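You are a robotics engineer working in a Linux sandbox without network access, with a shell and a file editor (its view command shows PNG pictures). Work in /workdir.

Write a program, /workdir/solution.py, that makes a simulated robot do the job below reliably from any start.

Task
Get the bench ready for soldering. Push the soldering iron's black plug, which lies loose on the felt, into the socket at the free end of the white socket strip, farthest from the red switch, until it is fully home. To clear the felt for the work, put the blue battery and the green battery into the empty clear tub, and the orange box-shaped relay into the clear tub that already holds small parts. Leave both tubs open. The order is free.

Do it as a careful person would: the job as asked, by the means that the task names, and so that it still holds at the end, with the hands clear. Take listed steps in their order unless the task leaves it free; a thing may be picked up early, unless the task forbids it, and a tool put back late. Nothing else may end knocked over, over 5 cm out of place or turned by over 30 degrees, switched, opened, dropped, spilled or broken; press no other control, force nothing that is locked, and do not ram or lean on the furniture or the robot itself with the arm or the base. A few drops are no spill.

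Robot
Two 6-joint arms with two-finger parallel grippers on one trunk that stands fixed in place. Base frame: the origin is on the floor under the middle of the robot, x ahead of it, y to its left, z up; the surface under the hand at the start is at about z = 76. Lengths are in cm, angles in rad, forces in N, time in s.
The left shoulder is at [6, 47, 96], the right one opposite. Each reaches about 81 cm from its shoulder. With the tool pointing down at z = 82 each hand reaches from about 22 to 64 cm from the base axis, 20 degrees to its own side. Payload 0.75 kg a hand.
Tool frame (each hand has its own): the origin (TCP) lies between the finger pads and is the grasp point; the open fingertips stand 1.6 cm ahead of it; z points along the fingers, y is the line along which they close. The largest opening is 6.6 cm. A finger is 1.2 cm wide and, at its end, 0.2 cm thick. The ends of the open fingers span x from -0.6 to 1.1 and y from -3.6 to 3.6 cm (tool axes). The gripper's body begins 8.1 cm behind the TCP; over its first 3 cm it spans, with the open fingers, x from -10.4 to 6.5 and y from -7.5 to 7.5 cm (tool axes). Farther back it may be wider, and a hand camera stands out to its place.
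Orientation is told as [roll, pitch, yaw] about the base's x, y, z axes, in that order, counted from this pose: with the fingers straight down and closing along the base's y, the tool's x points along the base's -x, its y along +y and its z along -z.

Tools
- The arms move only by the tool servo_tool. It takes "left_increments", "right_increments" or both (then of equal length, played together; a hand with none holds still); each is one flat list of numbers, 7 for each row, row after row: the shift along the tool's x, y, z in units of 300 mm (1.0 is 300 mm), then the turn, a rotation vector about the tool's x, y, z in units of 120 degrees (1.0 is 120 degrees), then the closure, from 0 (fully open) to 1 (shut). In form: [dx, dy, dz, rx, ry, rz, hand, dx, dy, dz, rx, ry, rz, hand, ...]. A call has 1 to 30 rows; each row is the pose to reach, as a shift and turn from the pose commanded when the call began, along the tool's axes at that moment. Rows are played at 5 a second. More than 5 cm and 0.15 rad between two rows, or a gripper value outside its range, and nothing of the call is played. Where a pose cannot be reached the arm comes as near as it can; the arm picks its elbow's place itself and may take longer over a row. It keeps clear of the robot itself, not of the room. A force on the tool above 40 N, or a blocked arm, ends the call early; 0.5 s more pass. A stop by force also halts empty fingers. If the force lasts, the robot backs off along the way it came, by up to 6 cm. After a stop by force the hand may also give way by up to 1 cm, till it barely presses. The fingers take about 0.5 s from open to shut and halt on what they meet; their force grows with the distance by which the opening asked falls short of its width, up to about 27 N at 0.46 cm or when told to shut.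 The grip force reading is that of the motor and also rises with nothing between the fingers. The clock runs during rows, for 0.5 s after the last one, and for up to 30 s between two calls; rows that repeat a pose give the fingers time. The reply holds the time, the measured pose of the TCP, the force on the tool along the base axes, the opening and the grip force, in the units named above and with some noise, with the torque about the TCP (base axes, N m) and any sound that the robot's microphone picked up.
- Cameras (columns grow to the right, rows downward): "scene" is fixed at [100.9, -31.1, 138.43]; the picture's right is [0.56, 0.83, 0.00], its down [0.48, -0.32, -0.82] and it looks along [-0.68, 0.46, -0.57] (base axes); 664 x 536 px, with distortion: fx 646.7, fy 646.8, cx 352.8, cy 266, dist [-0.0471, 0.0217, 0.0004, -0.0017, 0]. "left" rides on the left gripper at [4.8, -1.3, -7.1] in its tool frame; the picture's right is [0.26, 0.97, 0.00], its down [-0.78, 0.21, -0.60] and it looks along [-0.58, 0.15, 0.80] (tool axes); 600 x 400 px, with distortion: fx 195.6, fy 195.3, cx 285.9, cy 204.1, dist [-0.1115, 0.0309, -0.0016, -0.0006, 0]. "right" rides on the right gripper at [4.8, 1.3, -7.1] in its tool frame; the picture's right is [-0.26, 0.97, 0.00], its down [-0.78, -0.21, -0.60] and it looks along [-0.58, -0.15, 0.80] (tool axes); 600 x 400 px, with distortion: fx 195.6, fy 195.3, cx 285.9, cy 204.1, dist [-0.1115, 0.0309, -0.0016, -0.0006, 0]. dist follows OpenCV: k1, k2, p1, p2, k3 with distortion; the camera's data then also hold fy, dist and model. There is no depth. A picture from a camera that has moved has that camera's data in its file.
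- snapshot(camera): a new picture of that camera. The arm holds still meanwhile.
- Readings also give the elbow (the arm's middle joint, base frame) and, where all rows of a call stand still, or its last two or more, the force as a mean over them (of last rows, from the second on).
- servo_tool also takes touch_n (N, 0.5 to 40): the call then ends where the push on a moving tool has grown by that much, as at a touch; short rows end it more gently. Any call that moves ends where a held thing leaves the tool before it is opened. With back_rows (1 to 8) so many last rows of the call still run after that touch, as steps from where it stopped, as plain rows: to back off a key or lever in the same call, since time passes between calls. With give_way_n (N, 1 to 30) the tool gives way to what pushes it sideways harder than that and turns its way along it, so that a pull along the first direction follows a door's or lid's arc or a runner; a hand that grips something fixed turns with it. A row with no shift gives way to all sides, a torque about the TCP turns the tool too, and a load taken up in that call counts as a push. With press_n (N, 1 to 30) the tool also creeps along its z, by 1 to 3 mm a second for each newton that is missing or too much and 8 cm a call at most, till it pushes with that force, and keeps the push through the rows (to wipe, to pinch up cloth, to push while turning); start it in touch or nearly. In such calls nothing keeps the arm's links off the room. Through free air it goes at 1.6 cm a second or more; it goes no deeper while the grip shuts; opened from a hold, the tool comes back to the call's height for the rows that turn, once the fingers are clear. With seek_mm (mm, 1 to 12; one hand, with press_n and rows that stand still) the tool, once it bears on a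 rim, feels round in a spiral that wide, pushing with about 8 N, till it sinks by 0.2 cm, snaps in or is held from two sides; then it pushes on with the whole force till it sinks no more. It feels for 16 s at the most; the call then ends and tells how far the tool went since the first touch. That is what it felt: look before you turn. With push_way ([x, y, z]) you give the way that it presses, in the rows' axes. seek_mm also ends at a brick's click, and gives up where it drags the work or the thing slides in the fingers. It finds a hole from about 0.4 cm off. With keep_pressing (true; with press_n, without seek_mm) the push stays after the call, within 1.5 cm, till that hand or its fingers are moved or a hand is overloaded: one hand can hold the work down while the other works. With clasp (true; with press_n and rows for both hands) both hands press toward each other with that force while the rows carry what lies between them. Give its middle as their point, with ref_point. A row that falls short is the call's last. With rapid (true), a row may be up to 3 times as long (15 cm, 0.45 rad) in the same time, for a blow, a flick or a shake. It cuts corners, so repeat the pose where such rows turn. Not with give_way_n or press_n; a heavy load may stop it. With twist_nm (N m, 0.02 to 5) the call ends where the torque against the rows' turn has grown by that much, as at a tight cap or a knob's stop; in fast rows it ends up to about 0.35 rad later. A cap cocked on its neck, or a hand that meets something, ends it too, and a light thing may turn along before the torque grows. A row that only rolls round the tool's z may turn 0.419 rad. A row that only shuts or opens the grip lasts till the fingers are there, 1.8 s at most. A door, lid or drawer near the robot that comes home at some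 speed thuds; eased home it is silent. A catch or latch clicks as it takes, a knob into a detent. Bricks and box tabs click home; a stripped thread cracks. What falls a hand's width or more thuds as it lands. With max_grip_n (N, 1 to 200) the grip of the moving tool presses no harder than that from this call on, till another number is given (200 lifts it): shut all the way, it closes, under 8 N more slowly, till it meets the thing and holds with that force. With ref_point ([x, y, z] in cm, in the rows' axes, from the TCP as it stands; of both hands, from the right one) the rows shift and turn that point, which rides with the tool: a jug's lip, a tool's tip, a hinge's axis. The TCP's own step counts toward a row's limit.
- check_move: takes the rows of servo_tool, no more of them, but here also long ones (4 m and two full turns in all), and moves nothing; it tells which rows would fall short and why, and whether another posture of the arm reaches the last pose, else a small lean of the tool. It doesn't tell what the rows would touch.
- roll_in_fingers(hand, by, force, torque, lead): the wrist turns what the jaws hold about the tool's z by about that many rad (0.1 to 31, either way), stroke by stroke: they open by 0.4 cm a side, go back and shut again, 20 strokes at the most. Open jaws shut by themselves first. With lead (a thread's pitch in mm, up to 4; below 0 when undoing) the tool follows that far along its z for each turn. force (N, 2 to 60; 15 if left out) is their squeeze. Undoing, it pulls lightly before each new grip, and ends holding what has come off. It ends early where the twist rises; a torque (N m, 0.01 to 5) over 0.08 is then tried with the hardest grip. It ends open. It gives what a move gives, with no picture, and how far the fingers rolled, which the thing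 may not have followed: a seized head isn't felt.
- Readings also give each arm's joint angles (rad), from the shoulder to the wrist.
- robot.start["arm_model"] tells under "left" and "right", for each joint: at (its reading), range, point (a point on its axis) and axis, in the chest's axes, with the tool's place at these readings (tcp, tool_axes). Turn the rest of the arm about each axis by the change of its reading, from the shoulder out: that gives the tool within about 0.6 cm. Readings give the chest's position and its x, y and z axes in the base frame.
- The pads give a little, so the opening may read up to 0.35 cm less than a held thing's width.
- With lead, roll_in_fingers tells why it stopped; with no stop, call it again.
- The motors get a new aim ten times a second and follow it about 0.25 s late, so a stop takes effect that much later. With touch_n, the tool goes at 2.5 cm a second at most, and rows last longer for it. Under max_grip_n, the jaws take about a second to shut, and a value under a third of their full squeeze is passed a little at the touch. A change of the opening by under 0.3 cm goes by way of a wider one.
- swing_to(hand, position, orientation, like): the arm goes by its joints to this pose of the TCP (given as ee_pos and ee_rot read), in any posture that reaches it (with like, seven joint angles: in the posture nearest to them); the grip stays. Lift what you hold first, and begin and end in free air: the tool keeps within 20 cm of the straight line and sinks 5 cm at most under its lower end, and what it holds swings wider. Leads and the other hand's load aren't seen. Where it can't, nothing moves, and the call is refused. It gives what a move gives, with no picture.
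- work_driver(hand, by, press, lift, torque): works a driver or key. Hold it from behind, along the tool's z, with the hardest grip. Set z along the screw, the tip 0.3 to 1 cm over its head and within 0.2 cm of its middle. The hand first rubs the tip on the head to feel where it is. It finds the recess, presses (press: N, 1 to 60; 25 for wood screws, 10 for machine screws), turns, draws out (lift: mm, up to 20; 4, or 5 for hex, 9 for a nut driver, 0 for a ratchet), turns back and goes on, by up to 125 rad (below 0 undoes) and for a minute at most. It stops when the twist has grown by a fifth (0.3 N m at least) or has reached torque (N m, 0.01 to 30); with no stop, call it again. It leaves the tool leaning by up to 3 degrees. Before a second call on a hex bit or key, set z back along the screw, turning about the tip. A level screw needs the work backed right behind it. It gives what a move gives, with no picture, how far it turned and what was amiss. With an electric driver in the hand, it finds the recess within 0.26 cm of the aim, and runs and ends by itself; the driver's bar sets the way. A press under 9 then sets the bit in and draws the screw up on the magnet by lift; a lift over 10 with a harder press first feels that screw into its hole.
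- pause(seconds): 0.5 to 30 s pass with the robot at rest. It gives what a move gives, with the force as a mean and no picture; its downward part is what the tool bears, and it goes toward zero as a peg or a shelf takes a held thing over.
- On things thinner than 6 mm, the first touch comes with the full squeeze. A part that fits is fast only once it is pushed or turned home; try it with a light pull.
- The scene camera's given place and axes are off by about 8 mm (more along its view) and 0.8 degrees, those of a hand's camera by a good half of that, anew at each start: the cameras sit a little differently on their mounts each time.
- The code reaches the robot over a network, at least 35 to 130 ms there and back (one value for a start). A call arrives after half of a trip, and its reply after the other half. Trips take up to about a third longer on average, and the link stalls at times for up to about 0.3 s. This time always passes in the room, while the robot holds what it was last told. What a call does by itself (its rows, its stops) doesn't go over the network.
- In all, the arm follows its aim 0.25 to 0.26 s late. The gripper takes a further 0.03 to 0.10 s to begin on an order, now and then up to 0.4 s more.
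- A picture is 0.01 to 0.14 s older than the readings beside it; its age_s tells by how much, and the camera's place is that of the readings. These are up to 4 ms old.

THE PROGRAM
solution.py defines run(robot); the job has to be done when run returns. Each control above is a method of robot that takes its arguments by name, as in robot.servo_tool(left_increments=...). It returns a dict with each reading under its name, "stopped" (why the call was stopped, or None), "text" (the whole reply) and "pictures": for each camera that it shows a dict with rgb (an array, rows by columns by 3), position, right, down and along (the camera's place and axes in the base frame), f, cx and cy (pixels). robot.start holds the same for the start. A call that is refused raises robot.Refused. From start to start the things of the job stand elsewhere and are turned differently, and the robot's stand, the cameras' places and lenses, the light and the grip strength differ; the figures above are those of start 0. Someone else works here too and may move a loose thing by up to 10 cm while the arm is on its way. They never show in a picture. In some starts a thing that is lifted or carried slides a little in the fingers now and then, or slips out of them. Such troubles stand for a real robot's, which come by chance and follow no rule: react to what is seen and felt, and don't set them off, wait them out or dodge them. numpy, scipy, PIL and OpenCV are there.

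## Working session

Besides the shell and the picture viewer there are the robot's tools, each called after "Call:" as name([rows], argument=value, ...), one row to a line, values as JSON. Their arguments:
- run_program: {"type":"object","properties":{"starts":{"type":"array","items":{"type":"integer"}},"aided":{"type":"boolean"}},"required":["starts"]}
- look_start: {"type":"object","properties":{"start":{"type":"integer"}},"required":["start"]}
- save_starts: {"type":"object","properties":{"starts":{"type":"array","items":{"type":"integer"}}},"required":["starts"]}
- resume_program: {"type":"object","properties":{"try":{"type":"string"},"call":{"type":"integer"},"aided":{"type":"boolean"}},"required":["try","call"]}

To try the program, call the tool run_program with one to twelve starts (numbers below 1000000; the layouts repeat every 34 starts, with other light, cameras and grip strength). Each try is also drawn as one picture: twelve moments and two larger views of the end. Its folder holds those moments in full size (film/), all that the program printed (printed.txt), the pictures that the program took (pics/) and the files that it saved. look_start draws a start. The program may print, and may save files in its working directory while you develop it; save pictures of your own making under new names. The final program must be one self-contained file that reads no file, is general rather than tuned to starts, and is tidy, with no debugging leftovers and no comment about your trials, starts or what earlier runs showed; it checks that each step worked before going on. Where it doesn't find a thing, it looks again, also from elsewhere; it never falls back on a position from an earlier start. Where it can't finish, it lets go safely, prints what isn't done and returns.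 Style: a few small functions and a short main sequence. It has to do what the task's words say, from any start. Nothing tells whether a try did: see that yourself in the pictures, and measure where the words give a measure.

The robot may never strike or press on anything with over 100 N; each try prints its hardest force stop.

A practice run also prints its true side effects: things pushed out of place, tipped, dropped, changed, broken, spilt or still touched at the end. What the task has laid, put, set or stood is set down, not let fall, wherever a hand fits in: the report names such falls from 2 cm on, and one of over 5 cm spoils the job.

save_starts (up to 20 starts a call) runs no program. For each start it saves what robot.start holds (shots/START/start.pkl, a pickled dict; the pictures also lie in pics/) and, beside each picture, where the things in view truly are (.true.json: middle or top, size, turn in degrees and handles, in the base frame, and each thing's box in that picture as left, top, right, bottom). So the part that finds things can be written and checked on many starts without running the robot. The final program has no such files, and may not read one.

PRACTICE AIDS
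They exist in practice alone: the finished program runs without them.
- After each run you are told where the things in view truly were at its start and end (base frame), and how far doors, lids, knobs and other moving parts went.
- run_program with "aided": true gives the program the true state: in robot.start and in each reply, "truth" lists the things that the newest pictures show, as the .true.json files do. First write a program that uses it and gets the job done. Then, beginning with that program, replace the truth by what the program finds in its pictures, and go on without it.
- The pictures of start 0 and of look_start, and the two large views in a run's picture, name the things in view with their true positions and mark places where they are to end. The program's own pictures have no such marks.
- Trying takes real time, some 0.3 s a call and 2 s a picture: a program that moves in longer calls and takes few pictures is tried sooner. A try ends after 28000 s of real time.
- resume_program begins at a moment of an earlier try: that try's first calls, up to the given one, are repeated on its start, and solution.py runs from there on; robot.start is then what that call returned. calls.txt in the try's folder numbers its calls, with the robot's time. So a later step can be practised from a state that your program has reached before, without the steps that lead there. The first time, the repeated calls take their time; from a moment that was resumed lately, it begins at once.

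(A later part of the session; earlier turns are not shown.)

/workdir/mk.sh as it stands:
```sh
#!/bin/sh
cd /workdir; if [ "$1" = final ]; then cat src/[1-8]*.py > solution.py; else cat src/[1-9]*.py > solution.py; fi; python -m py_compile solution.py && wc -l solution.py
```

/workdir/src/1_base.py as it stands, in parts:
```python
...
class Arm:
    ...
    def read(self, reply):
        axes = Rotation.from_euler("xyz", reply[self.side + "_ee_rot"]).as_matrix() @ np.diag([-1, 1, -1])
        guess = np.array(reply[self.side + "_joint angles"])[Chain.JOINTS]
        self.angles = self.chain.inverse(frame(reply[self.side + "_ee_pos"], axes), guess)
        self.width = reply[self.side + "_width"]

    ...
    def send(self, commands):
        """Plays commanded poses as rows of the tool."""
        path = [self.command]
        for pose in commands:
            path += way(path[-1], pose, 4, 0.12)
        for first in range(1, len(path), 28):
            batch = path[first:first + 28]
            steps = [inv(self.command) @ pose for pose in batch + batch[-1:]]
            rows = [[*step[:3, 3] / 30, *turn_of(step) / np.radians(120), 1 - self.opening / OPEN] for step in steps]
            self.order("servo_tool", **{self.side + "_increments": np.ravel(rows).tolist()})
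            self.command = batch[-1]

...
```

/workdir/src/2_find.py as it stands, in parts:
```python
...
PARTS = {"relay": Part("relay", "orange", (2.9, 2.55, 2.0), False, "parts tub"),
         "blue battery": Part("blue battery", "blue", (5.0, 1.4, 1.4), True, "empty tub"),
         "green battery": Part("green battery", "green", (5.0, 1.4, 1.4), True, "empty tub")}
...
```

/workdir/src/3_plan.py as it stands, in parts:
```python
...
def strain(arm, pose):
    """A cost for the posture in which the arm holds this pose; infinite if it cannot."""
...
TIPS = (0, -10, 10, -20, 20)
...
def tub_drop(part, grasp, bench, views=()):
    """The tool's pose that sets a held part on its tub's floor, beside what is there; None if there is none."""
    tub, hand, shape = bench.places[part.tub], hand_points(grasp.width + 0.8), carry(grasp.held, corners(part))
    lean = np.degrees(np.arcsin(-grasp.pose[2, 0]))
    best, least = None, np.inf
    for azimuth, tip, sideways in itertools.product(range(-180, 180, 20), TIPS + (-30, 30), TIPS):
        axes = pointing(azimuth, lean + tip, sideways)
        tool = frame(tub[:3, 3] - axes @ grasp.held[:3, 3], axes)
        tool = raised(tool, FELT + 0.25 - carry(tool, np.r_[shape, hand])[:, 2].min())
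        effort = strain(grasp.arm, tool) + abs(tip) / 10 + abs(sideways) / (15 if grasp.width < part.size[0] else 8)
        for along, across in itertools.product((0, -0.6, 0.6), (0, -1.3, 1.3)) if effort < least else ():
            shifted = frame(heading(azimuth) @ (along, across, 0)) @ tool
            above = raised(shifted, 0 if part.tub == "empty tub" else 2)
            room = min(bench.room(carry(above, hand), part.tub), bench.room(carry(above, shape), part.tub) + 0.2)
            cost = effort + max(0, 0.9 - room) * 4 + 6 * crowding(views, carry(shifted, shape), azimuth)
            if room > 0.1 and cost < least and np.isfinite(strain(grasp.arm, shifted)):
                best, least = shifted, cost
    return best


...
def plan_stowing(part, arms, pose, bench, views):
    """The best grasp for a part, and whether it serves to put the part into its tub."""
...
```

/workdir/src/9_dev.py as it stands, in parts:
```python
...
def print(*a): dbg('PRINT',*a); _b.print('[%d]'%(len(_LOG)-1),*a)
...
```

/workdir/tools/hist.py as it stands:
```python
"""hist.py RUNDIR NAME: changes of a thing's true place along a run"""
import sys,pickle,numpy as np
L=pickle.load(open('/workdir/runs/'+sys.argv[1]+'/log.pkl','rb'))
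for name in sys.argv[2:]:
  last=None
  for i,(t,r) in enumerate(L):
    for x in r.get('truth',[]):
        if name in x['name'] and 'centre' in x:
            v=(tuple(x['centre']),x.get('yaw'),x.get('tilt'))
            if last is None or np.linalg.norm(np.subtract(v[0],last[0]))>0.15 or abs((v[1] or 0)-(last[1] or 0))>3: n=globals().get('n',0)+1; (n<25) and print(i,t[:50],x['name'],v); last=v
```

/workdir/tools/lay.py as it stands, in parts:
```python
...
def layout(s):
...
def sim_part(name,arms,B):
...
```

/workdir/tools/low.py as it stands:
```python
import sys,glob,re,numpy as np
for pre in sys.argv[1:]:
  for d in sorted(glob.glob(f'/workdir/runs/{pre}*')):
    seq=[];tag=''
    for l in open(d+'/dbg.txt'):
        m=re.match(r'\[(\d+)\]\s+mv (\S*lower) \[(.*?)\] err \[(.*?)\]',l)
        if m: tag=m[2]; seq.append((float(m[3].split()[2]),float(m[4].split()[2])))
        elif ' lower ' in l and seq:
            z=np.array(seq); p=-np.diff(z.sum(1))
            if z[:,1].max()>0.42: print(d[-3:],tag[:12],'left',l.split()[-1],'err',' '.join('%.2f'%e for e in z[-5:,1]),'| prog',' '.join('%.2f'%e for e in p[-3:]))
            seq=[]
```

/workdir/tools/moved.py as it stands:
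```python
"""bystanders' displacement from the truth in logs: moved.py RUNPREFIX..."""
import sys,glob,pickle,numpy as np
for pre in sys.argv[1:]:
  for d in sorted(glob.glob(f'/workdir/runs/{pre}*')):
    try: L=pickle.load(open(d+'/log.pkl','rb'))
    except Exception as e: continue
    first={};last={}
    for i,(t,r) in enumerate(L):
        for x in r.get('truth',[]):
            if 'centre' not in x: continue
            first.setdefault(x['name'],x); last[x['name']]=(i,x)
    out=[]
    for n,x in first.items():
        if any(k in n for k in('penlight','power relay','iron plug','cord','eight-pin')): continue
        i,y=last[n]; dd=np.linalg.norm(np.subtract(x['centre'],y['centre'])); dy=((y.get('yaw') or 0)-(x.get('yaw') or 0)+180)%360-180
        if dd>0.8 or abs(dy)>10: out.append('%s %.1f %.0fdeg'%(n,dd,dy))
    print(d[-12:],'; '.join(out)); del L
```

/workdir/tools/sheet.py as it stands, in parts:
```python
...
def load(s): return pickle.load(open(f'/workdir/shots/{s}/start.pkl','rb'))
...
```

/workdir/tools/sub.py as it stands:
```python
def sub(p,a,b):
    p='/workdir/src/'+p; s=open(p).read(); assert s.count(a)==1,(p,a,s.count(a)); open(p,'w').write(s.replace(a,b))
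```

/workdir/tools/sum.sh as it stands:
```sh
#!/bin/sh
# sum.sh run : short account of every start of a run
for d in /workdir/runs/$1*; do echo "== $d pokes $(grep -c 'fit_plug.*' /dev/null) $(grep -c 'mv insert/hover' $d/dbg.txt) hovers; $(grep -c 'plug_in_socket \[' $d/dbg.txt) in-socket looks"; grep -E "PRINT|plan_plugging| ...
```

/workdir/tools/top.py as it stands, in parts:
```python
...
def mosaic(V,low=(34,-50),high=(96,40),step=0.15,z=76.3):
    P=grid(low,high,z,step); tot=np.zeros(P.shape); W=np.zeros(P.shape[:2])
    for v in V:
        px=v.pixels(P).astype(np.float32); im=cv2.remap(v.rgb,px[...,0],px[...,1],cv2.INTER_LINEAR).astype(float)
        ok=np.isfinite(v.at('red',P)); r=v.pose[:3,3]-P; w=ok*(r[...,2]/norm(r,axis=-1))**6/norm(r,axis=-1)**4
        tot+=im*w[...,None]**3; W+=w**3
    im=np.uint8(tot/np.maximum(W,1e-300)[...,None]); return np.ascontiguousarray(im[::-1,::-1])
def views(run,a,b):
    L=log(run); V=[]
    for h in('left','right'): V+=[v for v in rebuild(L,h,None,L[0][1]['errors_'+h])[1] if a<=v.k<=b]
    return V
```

Call:
run_program(starts=[160,161,162,163,164,165], aided=true)

```text
start 160: the program ran to its end; ended at 414 s after 285 calls; force stops 0; side effects: none; picture: runs/024_start160/film.png
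truly, at the start (base frame, cm): soldering iron plug middle [52.9, 8.5, 78.1], turned -68.0 degrees; socket middle [65.0, 19.0, 79.6], turned 90.0 degrees; penlight battery middle [46.9, -0.8, 76.7], turned 173.0 degrees; lidded spare tub middle [38.9, 20.8, 78.7], turned -23.0 degrees; penlight battery middle [52.7, 19.4, 76.7], turned -152.0 degrees; orange power relay middle [44.5, -26.0, 77.0], turned -115.0 degrees; clear parts tub middle [49.0, -11.0, 78.8], turned 90.0 degrees; small yellow transformer middle [46.4, -10.2, 77.0], turned 55.0 degrees; blue relay middle [49.1, -11.1, 78.3], turned -128.0 degrees; black capacitor middle [47.3, -13.3, 77.0], turned -145.0 degrees; dark green capacitor middle [47.1, -8.5, 77.0], turned 90.0 degrees; pale yellow disc capacitor middle [48.5, -8.9, 77.6], turned 109.0 degrees; dark purple capacitor middle [48.1, -10.8, 77.0], turned 140.0 degrees; long black capacitor middle [49.9, -11.5, 77.0], turned 142.0 degrees; small black capacitor middle [50.9, -11.8, 76.9], turned 86.0 degrees; red film capacitor middle [50.1, -8.1, 76.7], turned 160.0 degrees
truly, at the end (base frame, cm): soldering iron plug middle [64.2, 19.0, 80.4], turned -90.0 degrees; socket middle [65.0, 19.0, 79.6], turned 90.0 degrees; penlight battery middle [38.7, 21.1, 77.1], turned 140.0 degrees; lidded spare tub middle [39.0, 20.8, 78.7], turned -23.0 degrees; penlight battery middle [38.6, 20.8, 78.4], turned -140.0 degrees; orange power relay middle [49.0, -11.5, 80.1], turned -29.0 degrees; clear parts tub middle [49.0, -11.0, 78.8], turned 90.0 degrees; fume fan vanes middle [44.0, 60.3, 102.5], turned to -0.0 degrees (shut 0.0, open 180.0); cross screwdriver middle [35.0, -45.0, 77.5], turned 90.0 degrees; fume fan speed dial middle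 [44.0, 57.5, 80.7], turned to 0.0 degrees (shut 0.0, open 120.0); fume fan middle [44.0, 64.5, 95.9], turned 0.0 degrees; third right parts cabinet drawer middle [11.5, 70.9, 102.2], slid to 0.0 (shut 0.0, open 12.5); fume fan cord middle [52.9, 47.1, 77.0]; bottom right parts cabinet drawer middle [11.5, 70.9, 94.9], slid to 0.0 (shut 0.0, open 12.5); black capacitor middle [47.4, -13.3, 77.0], turned -145.0 degrees; steel tweezers middle [59.2, -35.5, 76.4], turned 90.0 degrees
truly, parts that move: fume fan vanes turns from 0 (shut) to 180 (open) degrees: -0 at the start, -0 to -0 on the way, -0 at the end; tweezers leg turns from 0 (shut) to 5 (open) degrees: -0 at the start, -0 to -0 on the way, -0 at the end; fume fan speed dial turns from 0 (shut) to 120 (open) degrees: 0 at the start, 0 to 0 on the way, 0 at the end; third right parts cabinet drawer slides from 0 (shut) to 125 (open) mm: 0 at the start, 0 to 0 on the way, 0 at the end; second right parts cabinet drawer slides from 0 (shut) to 125 (open) mm: 0 at the start, 0 to 0 on the way, 0 at the end; bottom right parts cabinet drawer slides from 0 (shut) to 125 (open) mm: 0 at the start, 0 to 0 on the way, 0 at the end; bench mains switch turns from -12 (shut) to 12 (open) degrees: -12 at the start, -12 to -12 on the way, -12 at the end; multimeter dial turns from 0 (shut) to 180 (open) degrees: 0 at the start, 0 to 0 on the way, 0 at the end
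[285] The bench is ready.

start 161: the program ran to its end; ended at 392 s after 284 calls; force stops 0; side effects: none; picture: runs/024_start161/film.png
truly, at the start (base frame, cm): soldering iron plug middle [52.4, 1.7, 78.1], turned 50.0 degrees; socket middle [65.0, 19.0, 79.6], turned 90.0 degrees; penlight battery middle [35.4, 5.5, 76.7], turned -161.0 degrees; lidded spare tub middle [37.5, 16.2, 78.7], turned -129.0 degrees; penlight battery middle [56.9, 19.3, 76.7], turned -146.0 degrees; orange power relay middle [53.4, -27.8, 77.0], turned 63.0 degrees; clear parts tub middle [49.0, -11.0, 78.8], turned 90.0 degrees; small yellow transformer middle [46.4, -10.1, 77.0], turned 55.0 degrees; blue relay middle [49.1, -11.1, 78.3], turned -128.0 degrees; black capacitor middle [47.3, -13.3, 77.0], turned -145.0 degrees; dark green capacitor middle [47.1, -8.5, 77.0], turned 90.0 degrees; pale yellow disc capacitor middle [48.5, -8.9, 77.6], turned 109.0 degrees; dark purple capacitor middle [48.1, -10.8, 77.0], turned 140.0 degrees; dark grey inductor middle [48.7, -8.8, 76.9], turned 90.0 degrees; black transistor middle [49.0, -13.8, 76.6], turned 140.0 degrees; long black capacitor middle [49.9, -11.5, 77.0], turned 142.0 degrees
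truly, at the end (base frame, cm): soldering iron plug middle [65.8, 19.0, 80.4], turned 90.0 degrees; socket middle [65.0, 19.0, 79.6], turned 90.0 degrees; penlight battery middle [37.4, 16.2, 77.1], turned 141.0 degrees; lidded spare tub middle [37.5, 16.2, 78.7], turned -129.0 degrees; penlight battery middle [38.1, 15.6, 78.4], turned 140.0 degrees; orange power relay middle [50.1, -9.1, 78.1], turned 156.0 degrees; clear parts tub middle [49.1, -10.9, 78.8], turned 90.0 degrees; cross screwdriver middle [35.0, -45.0, 77.5], turned 90.0 degrees; fume fan middle [44.0, 64.5, 95.9], turned 0.0 degrees; fume fan cord middle [52.8, 47.1, 77.0]; black capacitor middle [47.4, -13.3, 77.0], turned -145.0 degrees; steel tweezers middle [59.2, -35.5, 76.4], turned 90.0 degrees; black transistor middle [49.0, -13.7, 76.6], turned 140.0 degrees; tweezers leg middle [59.8, -36.3, 76.4], turned to -0.0 degrees (shut 0.0, open 5.0); grey box fuse middle [50.2, -14.0, 76.6], turned 69.0 degrees; small yellow transformer middle [46.4, -10.1, 77.0], turned 54.0 degrees
truly, parts that move: fume fan vanes turns from 0 (shut) to 180 (open) degrees: -0 at the start, -0 to -0 on the way, -0 at the end; tweezers leg turns from 0 (shut) to 5 (open) degrees: -0 at the start, -0 to -0 on the way, -0 at the end; fume fan speed dial turns from 0 (shut) to 120 (open) degrees: 0 at the start, 0 to 0 on the way, 0 at the end; multimeter dial turns from 0 (shut) to 180 (open) degrees: 0 at the start, 0 to 0 on the way, 0 at the end; bench mains switch turns from -12 (shut) to 12 (open) degrees: -12 at the start, -12 to -12 on the way, -12 at the end
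[284] The bench is ready.

start 162: the program ran to its end; ended at 395 s after 284 calls; force stops 0; side effects: none; picture: runs/024_start162/film.png
truly, at the start (base frame, cm): soldering iron plug middle [56.4, 10.0, 78.1], turned 58.0 degrees; socket middle [65.0, 19.0, 79.6], turned 90.0 degrees; penlight battery middle [37.1, 17.9, 76.7], turned -90.0 degrees; lidded spare tub middle [46.9, 19.9, 78.7], turned 92.0 degrees; penlight battery middle [48.5, 5.5, 76.7], turned 32.0 degrees; orange power relay middle [35.6, -13.5, 77.0], turned -115.0 degrees; clear parts tub middle [49.0, -11.0, 78.8], turned 90.0 degrees; small yellow transformer middle [46.4, -10.2, 77.0], turned 55.0 degrees; blue relay middle [49.1, -11.1, 78.3], turned -128.0 degrees; black capacitor middle [47.3, -13.3, 77.0], turned -145.0 degrees; dark green capacitor middle [47.1, -8.5, 77.0], turned 90.0 degrees; pale yellow disc capacitor middle [48.5, -8.9, 77.6], turned 109.0 degrees; dark purple capacitor middle [48.1, -10.8, 77.0], turned 140.0 degrees; dark grey inductor middle [48.7, -8.8, 76.9], turned 90.0 degrees; long black capacitor middle [49.9, -11.5, 77.0], turned 142.0 degrees; red film capacitor middle [50.1, -8.1, 76.7], turned 160.0 degrees
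truly, at the end (base frame, cm): soldering iron plug middle [65.8, 19.0, 80.4], turned 90.0 degrees; socket middle [65.0, 19.0, 79.6], turned 90.0 degrees; penlight battery middle [48.4, 21.3, 77.1], turned -41.0 degrees; lidded spare tub middle [46.7, 19.8, 78.7], turned 93.0 degrees; penlight battery middle [45.7, 18.6, 77.1], turned -39.0 degrees; orange power relay middle [49.0, -10.7, 80.0], turned -50.0 degrees; clear parts tub middle [49.0, -11.0, 78.8], turned 90.0 degrees; fume fan vanes middle [44.0, 60.3, 102.5], turned to -0.0 degrees (shut 0.0, open 180.0); cross screwdriver middle [35.0, -45.0, 77.5], turned 90.0 degrees; fume fan speed dial middle [44.0, 57.5, 80.7], turned to 0.0 degrees (shut 0.0, open 120.0); fume fan middle [44.0, 64.5, 95.9], turned 0.0 degrees; third right parts cabinet drawer middle [11.5, 70.9, 102.2], slid to 0.0 (shut 0.0, open 12.5); second right parts cabinet drawer middle [11.5, 70.9, 109.5], slid to 0.0 (shut 0.0, open 12.5); fume fan cord middle [52.9, 47.1, 77.0]; bottom right parts cabinet drawer middle [11.5, 70.9, 94.9], slid to 0.0 (shut 0.0, open 12.5); top right parts cabinet drawer middle [11.5, 70.9, 116.8], slid to 0.0 (shut 0.0, open 12.5)
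truly, parts that move: fume fan vanes turns from 0 (shut) to 180 (open) degrees: -0 at the start, -0 to -0 on the way, -0 at the end; tweezers leg turns from 0 (shut) to 5 (open) degrees: -0 at the start, -0 to -0 on the way, -0 at the end; fume fan speed dial turns from 0 (shut) to 120 (open) degrees: 0 at the start, 0 to 0 on the way, 0 at the end; third right parts cabinet drawer slides from 0 (shut) to 125 (open) mm: 0 at the start, 0 to 0 on the way, 0 at the end; second right parts cabinet drawer slides from 0 (shut) to 125 (open) mm: 0 at the start, 0 to 0 on the way, 0 at the end; bottom right parts cabinet drawer slides from 0 (shut) to 125 (open) mm: 0 at the start, 0 to 0 on the way, 0 at the end; bench mains switch turns from -12 (shut) to 12 (open) degrees: -12 at the start, -12 to -12 on the way, -12 at the end; multimeter dial turns from 0 (shut) to 180 (open) degrees: 0 at the start, 0 to 0 on the way, 0 at the end
[284] The bench is ready.

start 163: the program ran to its end; ended at 407 s after 291 calls; force stops 0; side effects: none; picture: runs/024_start163/film.png
truly, at the start (base frame, cm): soldering iron plug middle [46.8, 1.0, 78.1], turned -28.0 degrees; socket middle [65.0, 19.0, 79.6], turned 90.0 degrees; penlight battery middle [32.5, 5.2, 76.7], turned -96.0 degrees; lidded spare tub middle [42.0, 30.1, 78.7], turned -179.0 degrees; penlight battery middle [54.4, 22.4, 76.7], turned 2.0 degrees; orange power relay middle [39.6, -9.0, 77.0], turned -171.0 degrees; clear parts tub middle [49.0, -11.0, 78.8], turned 90.0 degrees; small yellow transformer middle [46.4, -10.2, 77.0], turned 55.0 degrees; dark green capacitor middle [47.1, -8.5, 77.0], turned 90.0 degrees; blue relay middle [49.1, -11.1, 78.3], turned -128.0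 degrees; pale yellow disc capacitor middle [48.5, -8.9, 77.6], turned 109.0 degrees; dark purple capacitor middle [48.1, -10.8, 77.0], turned 140.0 degrees; black capacitor middle [47.3, -13.3, 77.0], turned -145.0 degrees; dark grey inductor middle [48.7, -8.8, 76.9], turned 90.0 degrees; red film capacitor middle [50.1, -8.1, 76.7], turned 160.0 degrees; long black capacitor middle [49.9, -11.5, 77.0], turned 142.0 degrees
truly, at the end (base frame, cm): soldering iron plug middle [65.8, 19.0, 80.4], turned 90.0 degrees; socket middle [65.0, 19.0, 79.6], turned 90.0 degrees; penlight battery middle [42.4, 30.0, 77.1], turned -20.0 degrees; lidded spare tub middle [42.1, 30.1, 78.7], turned -179.0 degrees; penlight battery middle [42.3, 30.2, 78.4], turned -100.0 degrees; orange power relay middle [49.2, -10.3, 80.0], turned 9.0 degrees; clear parts tub middle [49.0, -11.0, 78.8], turned 90.0 degrees; cross screwdriver middle [35.0, -45.0, 77.5], turned 90.0 degrees; fume fan middle [44.0, 64.5, 95.9], turned 0.0 degrees; fume fan cord middle [52.9, 47.1, 77.0]; steel tweezers middle [59.2, -35.5, 76.4], turned 90.0 degrees; small yellow transformer middle [46.4, -10.1, 77.0], turned 55.0 degrees; tweezers leg middle [59.8, -36.4, 76.4], turned to -0.0 degrees (shut 0.0, open 5.0); dark purple capacitor middle [48.2, -10.7, 77.0], turned 140.0 degrees; black flux brush middle [56.9, -22.8, 76.4], turned 93.0 degrees; long black capacitor middle [49.9, -11.4, 77.0], turned 142.0 degrees
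truly, parts that move: fume fan vanes turns from 0 (shut) to 180 (open) degrees: -0 at the start, -0 to -0 on the way, -0 at the end; tweezers leg turns from 0 (shut) to 5 (open) degrees: -0 at the start, -0 to -0 on the way, -0 at the end; fume fan speed dial turns from 0 (shut) to 120 (open) degrees: 0 at the start, 0 to 0 on the way, 0 at the end; bench mains switch turns from -12 (shut) to 12 (open) degrees: -12 at the start, -12 to -12 on the way, -12 at the end; multimeter dial turns from 0 (shut) to 180 (open) degrees: 0 at the start, 0 to 0 on the way, 0 at the end
[291] The bench is ready.

start 164: the program ran to its end; ended at 451 s after 323 calls; force stops 0; side effects: none; picture: runs/024_start164/film.png
truly, at the start (base frame, cm): soldering iron plug middle [43.2, 0.7, 78.1], turned -58.0 degrees; socket middle [65.0, 14.0, 79.6], turned 90.0 degrees; penlight battery middle [30.2, 7.3, 76.7], turned -87.0 degrees; lidded spare tub middle [40.0, 17.8, 78.7], turned -13.0 degrees; penlight battery middle [50.2, 21.1, 76.7], turned -18.0 degrees; orange power relay middle [43.5, -30.4, 77.0], turned 74.0 degrees; clear parts tub middle [49.0, -16.0, 78.8], turned 90.0 degrees; small yellow transformer middle [46.4, -15.1, 77.0], turned 55.0 degrees; blue relay middle [49.1, -16.1, 78.3], turned -128.0 degrees; dark green capacitor middle [47.1, -13.5, 77.0], turned 90.0 degrees; pale yellow disc capacitor middle [48.5, -13.9, 77.6], turned 109.0 degrees; black capacitor middle [47.3, -18.3, 77.0], turned -145.0 degrees; dark purple capacitor middle [48.1, -15.8, 77.0], turned 140.0 degrees; dark grey inductor middle [48.7, -13.8, 76.9], turned 90.0 degrees; long black capacitor middle [49.9, -16.5, 77.0], turned 142.0 degrees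; red film capacitor middle [50.1, -13.1, 76.7], turned 160.0 degrees
truly, at the end (base frame, cm): soldering iron plug middle [64.2, 14.0, 80.4], turned -90.0 degrees; socket middle [65.0, 14.0, 79.6], turned 90.0 degrees; penlight battery middle [39.8, 18.0, 77.1], turned -41.0 degrees; lidded spare tub middle [40.0, 17.7, 78.7], turned -13.0 degrees; penlight battery middle [39.9, 17.7, 78.4], turned -122.0 degrees; orange power relay middle [49.6, -15.3, 80.1], turned 130.0 degrees; clear parts tub middle [49.0, -16.0, 78.8], turned 90.0 degrees; fume fan vanes middle [44.0, 55.3, 102.5], turned to -0.0 degrees (shut 0.0, open 180.0); cross screwdriver middle [35.0, -50.0, 77.5], turned 90.0 degrees; fume fan middle [44.0, 59.5, 95.9], turned 0.0 degrees; fume fan speed dial middle [44.0, 52.5, 80.7], turned to 0.0 degrees (shut 0.0, open 120.0); second right parts cabinet drawer middle [11.5, 65.9, 109.5], slid to 0.0 (shut 0.0, open 12.5); bottom right parts cabinet drawer middle [11.5, 65.9, 94.9], slid to 0.0 (shut 0.0, open 12.5); fume fan cord middle [52.8, 42.1, 77.0]; black capacitor middle [47.4, -18.3, 77.0], turned -145.0 degrees; black transistor middle [49.0, -18.7, 76.6], turned 140.0 degrees
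truly, parts that move: fume fan vanes turns from 0 (shut) to 180 (open) degrees: -0 at the start, -0 to -0 on the way, -0 at the end; tweezers leg turns from 0 (shut) to 5 (open) degrees: -0 at the start, -0 to -0 on the way, -0 at the end; fume fan speed dial turns from 0 (shut) to 120 (open) degrees: 0 at the start, 0 to 0 on the way, 0 at the end; third right parts cabinet drawer slides from 0 (shut) to 125 (open) mm: 0 at the start, 0 to 0 on the way, 0 at the end; second right parts cabinet drawer slides from 0 (shut) to 125 (open) mm: 0 at the start, 0 to 0 on the way, 0 at the end; bottom right parts cabinet drawer slides from 0 (shut) to 125 (open) mm: 0 at the start, 0 to 0 on the way, 0 at the end; bench mains switch turns from -12 (shut) to 12 (open) degrees: -12 at the start, -12 to -12 on the way, -12 at the end; multimeter dial turns from 0 (shut) to 180 (open) degrees: 0 at the start, 0 to 0 on the way, 0 at the end
[323] The bench is ready.

start 165: the program ran to its end; ended at 402 s after 292 calls; force stops 0; side effects: none; picture: runs/024_start165/film.png
truly, at the start (base frame, cm): soldering iron plug middle [55.4, 8.1, 78.1], turned 16.0 degrees; socket middle [65.0, 14.0, 79.6], turned 90.0 degrees; penlight battery middle [35.5, -5.2, 76.7], turned 166.0 degrees; lidded spare tub middle [40.6, 15.2, 78.7], turned -25.0 degrees; penlight battery middle [47.5, 3.9, 76.7], turned 43.0 degrees; orange power relay middle [45.6, -24.6, 77.0], turned 173.0 degrees; clear parts tub middle [49.0, -16.0, 78.8], turned 90.0 degrees; blue relay middle [49.1, -16.1, 78.3], turned -128.0 degrees; small yellow transformer middle [46.4, -15.2, 77.0], turned 55.0 degrees; black capacitor middle [47.3, -18.3, 77.0], turned -145.0 degrees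; pale yellow disc capacitor middle [48.5, -13.9, 77.6], turned 109.0 degrees; dark green capacitor middle [47.1, -13.5, 77.0], turned 90.0 degrees; dark purple capacitor middle [48.1, -15.8, 77.0], turned 140.0 degrees; dark grey inductor middle [48.7, -13.8, 76.9], turned 90.0 degrees; long black capacitor middle [49.9, -16.5, 77.0], turned 142.0 degrees; red film capacitor middle [50.1, -13.1, 76.7], turned 160.0 degrees
truly, at the end (base frame, cm): soldering iron plug middle [65.8, 13.9, 80.4], turned 90.0 degrees; socket middle [65.0, 14.0, 79.6], turned 90.0 degrees; penlight battery middle [41.3, 14.6, 77.1], turned 140.0 degrees; lidded spare tub middle [40.7, 15.1, 78.7], turned -25.0 degrees; penlight battery middle [40.8, 15.1, 78.4], turned -40.0 degrees; orange power relay middle [49.3, -15.6, 80.1], turned 150.0 degrees; clear parts tub middle [49.1, -16.0, 78.8], turned 90.0 degrees; fume fan vanes middle [44.0, 55.3, 102.5], turned to -0.0 degrees (shut 0.0, open 180.0); cross screwdriver middle [35.0, -50.0, 77.5], turned 90.0 degrees; fume fan middle [44.0, 59.5, 95.9], turned 0.0 degrees; fume fan speed dial middle [44.0, 52.5, 80.7], turned to 0.0 degrees (shut 0.0, open 120.0); third right parts cabinet drawer middle [11.5, 65.9, 102.2], slid to 0.0 (shut 0.0, open 12.5); second right parts cabinet drawer middle [11.5, 65.9, 109.5], slid to 0.0 (shut 0.0, open 12.5); bottom right parts cabinet drawer middle [11.5, 65.9, 94.9], slid to 0.0 (shut 0.0, open 12.5); top right parts cabinet drawer middle [11.5, 65.9, 116.8], slid to 0.0 (shut 0.0, open 12.5); fume fan cord middle [52.9, 42.1, 77.0]
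truly, parts that move: fume fan vanes turns from 0 (shut) to 180 (open) degrees: -0 at the start, -0 to -0 on the way, -0 at the end; tweezers leg turns from 0 (shut) to 5 (open) degrees: -0 at the start, -0 to -0 on the way, -0 at the end; fume fan speed dial turns from 0 (shut) to 120 (open) degrees: 0 at the start, 0 to 0 on the way, 0 at the end; third right parts cabinet drawer slides from 0 (shut) to 125 (open) mm: 0 at the start, 0 to 0 on the way, 0 at the end; second right parts cabinet drawer slides from 0 (shut) to 125 (open) mm: 0 at the start, 0 to 0 on the way, 0 at the end; bottom right parts cabinet drawer slides from 0 (shut) to 125 (open) mm: 0 at the start, 0 to 0 on the way, 0 at the end; top right parts cabinet drawer slides from 0 (shut) to 125 (open) mm: 0 at the start, 0 to 0 on the way, 0 at the end; bench mains switch turns from -12 (shut) to 12 (open) degrees: -12 at the start, -12 to -12 on the way, -12 at the end
[292] The bench is ready.
```

```bash
cd /workdir; python tools/moved.py 024; tools/sum.sh 024 | grep -v "^==" | grep -v "bench is ready" | cut -c1-110; python tools/low.py 024 | awk '{print $1,$4}' | tr '\n' ';'
```

```text
024_start160 
024_start161 blue relay 1.2 -1deg; pale yellow disc capacitor 1.5 176deg; small black capacitor 0.8 -12deg
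024_start162 
024_start163 insulating tape 0.9 7deg
024_start164 
024_start165 
[229] plan_plugging 1.02 grip w3.4 az168 lean36 [65.12 18.49 79.95] y179.6 t0.0
[230] plan_plugging 0.49 grip w3.4 az-12 lean36 [65.23 19.18 79.99] y0.2 t0.0
[229] plan_plugging 1.36 grip w3.4 az-24 lean30 [65.34 18.22 79.97] y-0.7 t0.0
[228] plan_plugging 5.21 grip w3.4 az12 lean42 [66.12 19.03 79.84] y0.1 t0.0
[228] plan_shifting 4.22 left grip w3.4 az30 lean27 [48.27 1.7 76.] y-68.4 t0.0 
[270] plan_plugging 1.87 grip w3.4 az162 lean36 [64.39 14.41 79.95] y-179.5 t0.0
[229] plan_plugging 3.12 grip w3.4 az-6 lean42 [65.16 13.98 80.04] y-0.2 t0.0
160 2.54;160 1.36;161 2.53;161 0.93;162 2.61;163 2.53;163 1.52;164 2.56;164 1.44;165 2.61;165 1.45;
```

```bash
cd /workdir && for r in 024_start161 023_start151 023_start152; do python tools/hist.py $r "power relay" | tail -7 | cut -c1-130 | sed 's/servo_tool//; s/orange power relay//'; echo; done
```

```text
84  put_in_tub/set_down  ((49.4, -10.3, 84.0), 150.0, 10)
85  put_in_tub/set_down  ((49.6, -10.2, 81.1), 150.0, 10)
86  put_in_tub/set_down/lower  ((49.6, -10.2, 80.8), 150.0, 10)
87  put_in_tub/set_down/lower  ((49.6, -10.2, 80.4), 150.0, 10)
88  put_in_tub/set_down/lower  ((49.6, -10.2, 80.2), 150.0, 10)
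89  put_in_tub/set_down/lower  ((49.7, -10.0, 80.1), 150.0, 10)
92  put_in_tub/set_down/let_go/grip  ((50.1, -9.1, 78.1), 156.0, 34)

83  put_in_tub/set_down  ((49.2, -10.9, 83.9), -51.0, 10)
84  put_in_tub/set_down  ((49.3, -10.8, 81.1), -51.0, 10)
85  put_in_tub/set_down/lower  ((49.3, -10.8, 80.6), -50.0, 10)
86  put_in_tub/set_down/lower  ((49.3, -10.9, 80.3), -51.0, 10)
88  put_in_tub/set_down/lower  ((49.5, -10.7, 80.1), -51.0, 11)
89  put_in_tub/set_down/lower  ((49.5, -10.5, 80.1), -51.0, 11)
91  put_in_tub/set_down/let_go/grip  ((50.7, -9.1, 78.1), -41.0, 85)

82  put_in_tub/set_down  ((49.4, -10.3, 83.8), 149.0, 8)
83  put_in_tub/set_down  ((49.5, -10.2, 83.3), 149.0, 8)
84  put_in_tub/set_down  ((49.4, -10.2, 80.5), 149.0, 8)
85  put_in_tub/set_down/lower  ((49.5, -10.1, 80.2), 149.0, 9)
86  put_in_tub/set_down/lower  ((49.7, -10.0, 80.2), 149.0, 9)
88  put_in_tub/set_down/let_go  ((49.9, -10.1, 80.0), 150.0, 9)
89  put_in_tub/set_down/let_go/grip  ((50.4, -8.9, 78.4), 146.0, 69)
```

```bash
cd /workdir && cat tools/lay.py | head -60; grep -h -E "plan_stowing relay|tub_drop relay" runs/024_start161/dbg.txt runs/023_start151/dbg.txt runs/023_start152/dbg.txt | sed 's/  */ /g'
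```

```text
"""offline planner harness on true layouts"""
exec(open('/workdir/tools/dev.py').read())
LAY=pickle.load(open('/workdir/view/layouts.pkl','rb'))
def votes(views,layer,points): return np.ones(points.shape[:-1])*(layer=='felt')
def clutter(views,points): return 0
def layout(s):
    st=pickle.load(open(f'/workdir/shots/{s}/start.pkl','rb')); arms=[Arm(Fake(st),h) for h in ('left','right')]
    g=lambda n:[t for t in LAY[s] if n in t['name']]
    B=Bench(); P=lambda t,z:frame((*t['centre'][:2],z),heading(t['yaw']))
    B.places['socket']=frame(g('socket')[0]['centre'][:2]+[80]); B.places['plug']=true_plug(g('iron plug')[0])
    B.places['plug'][2,3]=76
    B.places['empty tub']=frame(g('spare tub')[0]['centre'][:2]+[76]); B.places['parts tub']=frame(g('parts tub')[0]['centre'][:2]+[76])
    b=g('penlight'); B.places['blue battery']=P(b[0],76.7); B.places['green battery']=P(b[1],76.7); B.places['relay']=P(g('power relay')[0],77)
    return arms,B
def ang(p): return 'lean%3.0f side%3.0f'%(np.degrees(np.arcsin(-p[2,0])),np.degrees(np.arcsin(p[2,1])))
def sim_part(name,arms,B):
    part=PARTS[name]; pose=B.places[name]; out=''
    for k in range(3):
        try: p=plan_stowing(part,arms,pose,B,[1])
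        except Setback: return out+' NONE',9
        g,direct=p; out+=' [%s c%.1f w%.1f o%.1f %s]'%(g.arm.side[0],g.cost,g.width,g.opening,ang(g.pose))
        if direct: return out+' drop '+ang(tub_drop(part,g,B)),k+g.cost/10
        try: d=felt_drop(part,g,B,[1])
        except Setback: return out+' NO FELT',9
        pose=d@g.held; out+=' ->%s'%pose[:2,3].round()
    return out+' LOOP',9
def gaz(g): p=g.pose; return '%s az%4.0f lean%3.0f'%('body' if g.width>2 else 'SLEEVE%+.0f'%np.sign(p[0,0]),bearing(p[:3,2]),np.degrees(np.arccos(-p[2,2])))
def sim_plug(arms,B,W,kept=.5):
    plug=B.places['plug']; p0=plug.copy(); out=''; res=9
    for k in range(4):
        cost,grip,seat=plan_plugging(arms[0],plug,W,B)

        oc,arm,og,stand=plan_shifting(arms,plug,W,B,[1]) if cost>5 else (np.inf,None,None,None)
        if np.isinf(min(cost,oc)): out+=' NONE'; break
        if cost<=oc+1:
            out+=' direct c%.1f %s seat%4.0f twist%4.0f room%.1f wrist %.1f %.1f'%(cost,gaz(grip),bearing(seat[:3,0]),np.degrees(norm(turn_of(seat@inv(plug)))),room_for(grip,plug,B),norm(arms[0].chain.stretch(plug@grip.pose)),norm(arms[0].chain.stretch(seat@grip.pose))); res=k+min(cost,9)/10; break
        tw=wrap(bearing(stand[:3,0])-bearing(plug[:3,0]))
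        out+=' (%.1f) shift %s c%.1f %s by %s tw%.0f ex%.0f roll%.0f;'%(cost,arm.side[0],oc,gaz(og),(stand-plug)[:2,3].round(),tw,np.degrees(np.arccos(min(1,stand[2,2]))),arm.roll(plug@og.pose))
        plug=frame((*(.85*stand+.15*plug)[:2,3],76),heading(bearing(plug[:3,0])+kept*tw)); B.places['plug']=plug
    B.places['plug']=p0
    return out,res
[61] tub_drop relay [ 49.92 -10.37 78.18] y-140.0 t10.0 
[61] plan_stowing relay c0.2 right [ 53.84 -27.67 77.7 ] y153.4 t0.0 w2.9 o4.5 True 
[78] tub_drop relay [ 49.74 -10.22 78.18] y-120.0 t10.0 
[61] tub_drop relay [50.32 -9.77 78.18] y-140.0 t10.0 
[61] plan_stowing relay c0.5 right [41.65 -5.39 77.7 ] y149.0 t0.0 w2.9 o4.5 True 
[77] tub_drop relay [50.32 -9.77 78.18] y-140.0 t10.0 
[61] tub_drop relay [50.32 -9.97 78.18] y-140.0 t10.0 
[61] plan_stowing relay c0.1 right [ 53.18 -25.36 77.7 ] y164.1 t0.0 w2.9 o4.5 True 
[77] tub_drop relay [50.14 -9.82 78.18] y-120.0 t10.0 
```

```bash
cd /workdir && cp -r src bak/src_c && python - <<'E'
exec(open('tools/sub.py').read())
sub('3_plan.py','''    for azimuth, tip, sideways in itertools.product(range(-180, 180, 20), TIPS + (-30, 30), TIPS):
''','''    tips = itertools.product(TIPS + (-30, 30), TIPS) if part.round else [(0, 0)]       # a box is set down level
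    for azimuth, (tip, sideways) in itertools.product(range(-180, 180, 20), tips):
''')
E
./mk.sh; cat > /tmp/t1.py <<'E'
exec(open('/workdir/tools/lay.py').read())
for s in range(34):
    arms,B=layout(s); o,r=sim_part('relay',arms,B)
    g,d=plan_stowing(PARTS['relay'],arms,B.places['relay'],B,[1]); x=''
    if d:
        t=tub_drop(PARTS['relay'],g,B); x='off %s strain %.1f'%(((t@g.held)-B.places['parts tub'])[:2,3].round(1),strain(g.arm,t))
    print(s,o,x)
E
python /tmp/t1.py 2>&1 | cut -c1-150
```

```text
1433 solution.py
0  [r c0.1 w2.9 o4.5 lean -0 side  0] drop lean -0 side  0 off [0. 0.] strain 0.5
1  [r c0.1 w2.9 o4.5 lean -0 side  0] drop lean -0 side  0 off [0. 0.] strain 0.5
2  [r c0.1 w2.9 o4.5 lean -0 side  0] drop lean -0 side  0 off [0. 0.] strain 0.0
3  [r c0.0 w2.9 o4.5 lean -0 side  0] drop lean -0 side  0 off [0. 0.] strain 0.5
4  [r c0.2 w2.9 o4.5 lean -0 side  0] drop lean -0 side  0 off [0. 0.] strain 0.5
5  [r c0.4 w2.9 o4.5 lean -0 side  0] drop lean -0 side  0 off [0. 0.] strain 0.5
6  [r c0.4 w2.9 o4.5 lean -0 side  0] drop lean -0 side  0 off [0. 0.] strain 0.0
7  [r c0.0 w2.9 o4.5 lean -0 side  0] drop lean -0 side  0 off [0. 0.] strain 0.5
8  [r c0.1 w2.9 o4.5 lean -0 side  0] drop lean -0 side  0 off [0. 0.] strain 0.0
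9  [r c0.4 w2.9 o4.5 lean -0 side  0] drop lean -0 side  0 off [0. 0.] strain 0.5
10  [r c0.1 w2.9 o4.5 lean -0 side  0] drop lean -0 side  0 off [0. 0.] strain 0.0
11  [r c0.2 w2.9 o4.5 lean -0 side  0] drop lean -0 side  0 off [0. 0.] strain 0.0
12  [r c0.5 w2.9 o4.5 lean -0 side  0] drop lean -0 side  0 off [0. 0.] strain 0.5
13  [r c0.5 w2.9 o4.5 lean -0 side  0] drop lean -0 side  0 off [0. 0.] strain 0.5
14  [r c0.0 w2.9 o4.5 lean -0 side  0] drop lean -0 side  0 off [0. 0.] strain 0.5
15  [r c0.4 w2.9 o4.5 lean -0 side  0] drop lean -0 side  0 off [0. 0.] strain 0.5
16  [r c0.1 w2.9 o4.5 lean -0 side  0] drop lean -0 side  0 off [0. 0.] strain 0.5
17  [r c0.4 w2.9 o4.5 lean -0 side  0] drop lean -0 side  0 off [0. 0.] strain 0.5
18  [r c0.5 w2.9 o4.5 lean -0 side  0] drop lean -0 side  0 off [0. 0.] strain 0.5
19  [r c0.4 w2.9 o4.5 lean 10 side  0] drop lean 10 side  0 off [0.5 0.4] strain 0.0
20  [r c0.2 w2.9 o4.5 lean -0 side  0] drop lean -0 side  0 off [0. 0.] strain 0.5
21  [r c0.1 w2.9 o4.5 lean -0 side  0] drop lean -0 side  0 off [0. 0.] strain 0.5
22  [r c0.0 w2.9 o4.5 lean -0 side  0] drop lean -0 side  0 off [0. 0.] strain 0.5
23  [r c0.0 w2.9 o4.5 lean -0 side  0] drop lean -0 side  0 off [0. 0.] strain 0.5
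24  [r c0.2 w2.9 o4.5 lean -0 side  0] drop lean -0 side  0 off [0. 0.] strain 0.5
25  [r c0.2 w2.9 o4.5 lean -0 side  0] drop lean -0 side  0 off [0. 0.] strain 0.5
26  [r c0.4 w2.9 o4.5 lean -0 side  0] drop lean -0 side  0 off [0. 0.] strain 0.4
27  [r c2.7 w2.9 o3.9 lean-20 side  0] drop lean-20 side  0 off [ 0.5 -0.4] strain 0.8
28  [r c0.1 w2.9 o4.5 lean -0 side  0] drop lean -0 side  0 off [0. 0.] strain 0.0
29  [r c0.2 w2.9 o4.5 lean -0 side  0] drop lean -0 side  0 off [0. 0.] strain 0.0
30  [r c0.6 w2.9 o4.5 lean -0 side  0] drop lean -0 side  0 off [0. 0.] strain 0.5
31  [r c0.0 w2.9 o4.5 lean -0 side  0] drop lean -0 side  0 off [0. 0.] strain 0.5
32  [r c0.4 w2.9 o4.5 lean -0 side  0] drop lean -0 side  0 off [0. 0.] strain 0.5
33  [r c0.3 w2.9 o4.5 lean -0 side  0] drop lean -0 side  0 off [0. 0.] strain 0.5
```

```bash
cd /workdir; ls runs/019_start122/ runs/019_start122/film | head -30; python tools/hist.py 019_start122 "solder reel" | cut -c1-120 | head -20; python tools/hist.py 019_start122 "iron plug" | cut -c1-120 | head -24; sed -n 1,25p tools/top.py
```

```text
runs/019_start122/:
calls.txt
dbg.txt
film
film.png
log.pkl
pics
printed.txt
solution.py

runs/019_start122/film:
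00_0s.png
01_24s.png
02_49s.png
03_92s.png
04_116s.png
05_147s.png
06_175s.png
07_220s.png
08_275s.png
09_340s.png
10_424s.png
11_497s.png
0 start soldering iron plug ((58.6, 5.5, 78.1), -62.0, 0)
268 servo_tool shift soldering iron plug ((58.7, 5.4, 79.4), -61.0, 1)
270 servo_tool shift soldering iron plug ((51.4, 9.4, 79.2), -62.0, 1)
272 servo_tool shift soldering iron plug ((51.6, 9.5, 79.1), -62.0, 1)
273 servo_tool shift/lower soldering iron plug ((51.6, 9.4, 78.7), -62.0, 1)
274 servo_tool shift/lower soldering iron plug ((51.7, 9.4, 78.4), -62.0, 1)
275 servo_tool shift/lower soldering iron plug ((51.7, 9.3, 78.2), -62.0, 1)
277 servo_tool draw_back/let_go soldering iron plug ((51.6, 9.4, 78.1), -60.0, 3)
278 servo_tool draw_back/let_go/grip soldering iron plug ((51.9, 9.7, 78.1), -43.0, 0)
308 servo_tool insert soldering iron plug ((51.8, 9.8, 84.8), -43.0, 1)
309 servo_tool insert soldering iron plug ((64.2, 19.1, 84.9), -90.0, 1)
310 servo_tool insert soldering iron plug ((64.2, 19.0, 84.0), -90.0, 1)
311 servo_tool insert soldering iron plug ((64.0, 19.0, 83.1), -90.0, 0)
313 servo_tool insert/hover soldering iron plug ((64.3, 18.8, 83.2), -90.0, 1)
314 servo_tool insert/hover soldering iron plug ((64.1, 19.1, 82.7), -90.0, 0)
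315 servo_tool insert/hover soldering iron plug ((64.0, 19.1, 82.4), -90.0, 0)
316 servo_tool insert/hover soldering iron plug ((64.3, 18.9, 82.6), -90.0, 1)
318 servo_tool insert/hover soldering iron plug ((64.1, 19.0, 82.4), -90.0, 0)
319 servo_tool insert soldering iron plug ((64.1, 19.1, 82.0), -90.0, 0)
320 servo_tool insert soldering iron plug ((64.2, 19.1, 81.6), -90.0, 1)
321 servo_tool insert soldering iron plug ((64.2, 19.0, 81.0), -90.0, 1)
341 servo_tool push_home soldering iron plug ((64.2, 19.0, 80.4), -90.0, 1)
exec(open('/workdir/tools/dev.py').read())
def mosaic(V,low=(34,-50),high=(96,40),step=0.15,z=76.3):
    P=grid(low,high,z,step); tot=np.zeros(P.shape); W=np.zeros(P.shape[:2])
    for v in V:
        px=v.pixels(P).astype(np.float32); im=cv2.remap(v.rgb,px[...,0],px[...,1],cv2.INTER_LINEAR).astype(float)
        ok=np.isfinite(v.at('red',P)); r=v.pose[:3,3]-P; w=ok*(r[...,2]/norm(r,axis=-1))**6/norm(r,axis=-1)**4
        tot+=im*w[...,None]**3; W+=w**3
    im=np.uint8(tot/np.maximum(W,1e-300)[...,None]); return np.ascontiguousarray(im[::-1,::-1])
def views(run,a,b):
    L=log(run); V=[]
    for h in('left','right'): V+=[v for v in rebuild(L,h,None,L[0][1]['errors_'+h])[1] if a<=v.k<=b]
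    return V
```

```bash
cd /workdir && cat > /tmp/t2.py <<'E'
exec(open('/workdir/tools/top.py').read())
L=log('019_start122'); names=sorted({x['name'] for t,r in L for x in r.get('truth',[]) if 'centre' in x and x['centre'][0]>55}); print(names)
ims=[mosaic(views('019_start122',0,50),(40,-50),(100,45),0.15)]
f=[cv2.imread('/workdir/runs/019_start122/film/'+n)[...,::-1] for n in('00_0s.png','11_497s.png')]
print(ims[0].shape,f[0].shape)
top=np.hstack(f); im=np.zeros((top.shape[0]+ims[0].shape[0],top.shape[1],3),np.uint8); im[:top.shape[0]]=top; im[top.shape[0]:,:ims[0].shape[1]]=ims[0]
cv2.imwrite('/workdir/view/l20.png',im[...,::-1])
E
python /tmp/t2.py
```

```text
['bench mains switch', 'black flux brush', 'black test probe', 'fume fan plug', 'insulating tape', 'multimeter dial', 'orange multimeter', 'red test probe', 'socket', 'solder wire reel', 'soldering iron plug', 'soldering iron stand', 'steel tweezers', 'tweezers leg']
(400, 634, 3) (400, 640, 3)
```

View /workdir/view/l20.png

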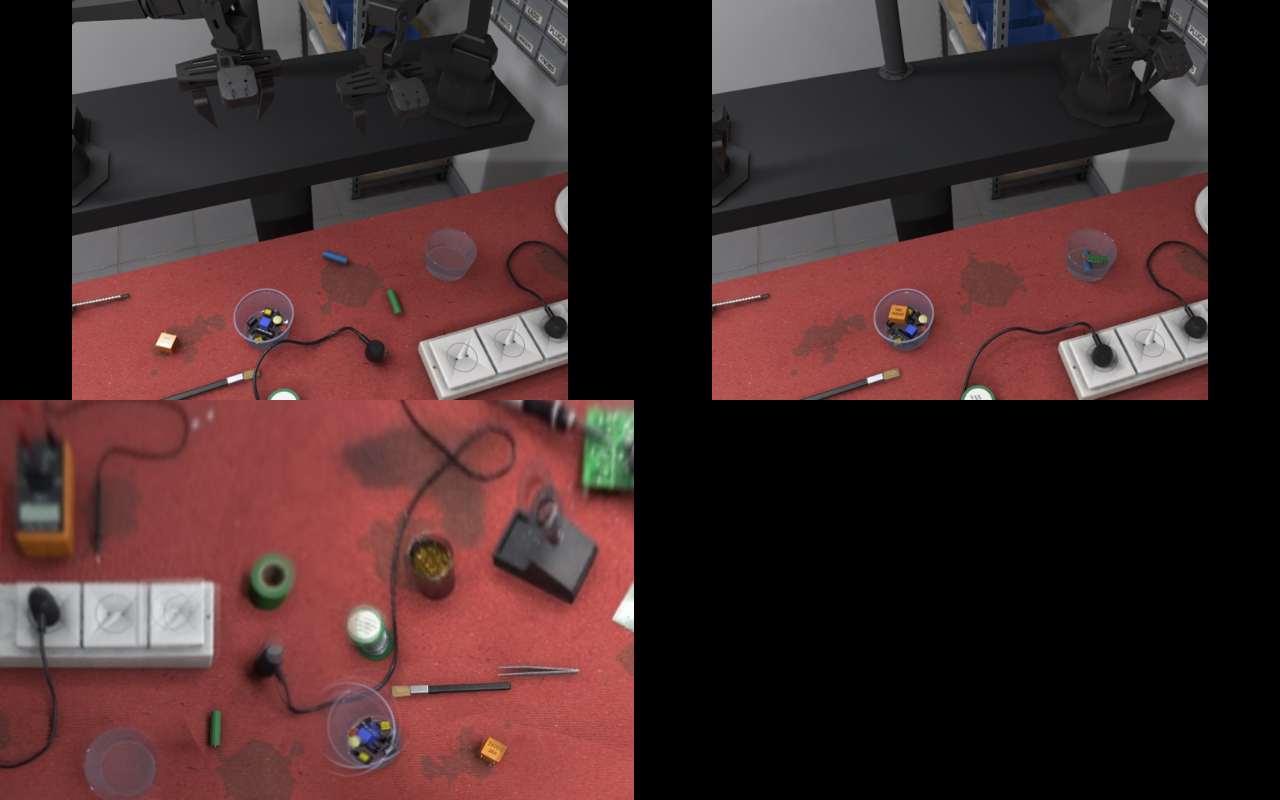

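```bash
cd /workdir && python tools/hist.py 019_start122 "solder wire reel" | cut -c1-120 | head -20; python - <<'E'
import pickle
L=pickle.load(open('/workdir/runs/019_start122/log.pkl','rb'))
seen=set()
for t,r in L:
    for x in r.get('truth',[]):
        if x['name'] in('solder wire reel','insulating tape') and x['name'] not in seen: seen.add(x['name']); print(x)
E
for d in runs/0[12]*; do [ -f $d/log.pkl ] && echo -n "$(basename $d | sed 's/.*start//') " ; done | tr ' ' '\n' | awk '$1%34==20||$1%34==8' | tr '\n' ' '
```

```text
249 servo_tool locate solder wire reel ((64.8, -8.7, 77.4), 70.0, 0)
282 servo_tool plug_in_socket solder wire reel ((65.0, -7.8, 77.4), 53.0, 0)
309 servo_tool insert solder wire reel ((68.2, -2.0, 77.4), 14.0, 0)
{'name': 'insulating tape', 'centre': [72.0, 5.0, 76.9], 'size': [6.2, 6.2, 1.9], 'yaw': 90.0, 'tilt': 0, 'foot_top_z': [76.0, 77.9]}
{'name': 'solder wire reel', 'centre': [64.8, -8.7, 77.4], 'size': [10.3, 5.4, 2.8], 'yaw': 70.0, 'tilt': 0, 'foot_top_z': [76.0, 78.8]}
76 76 88 110 122 
```

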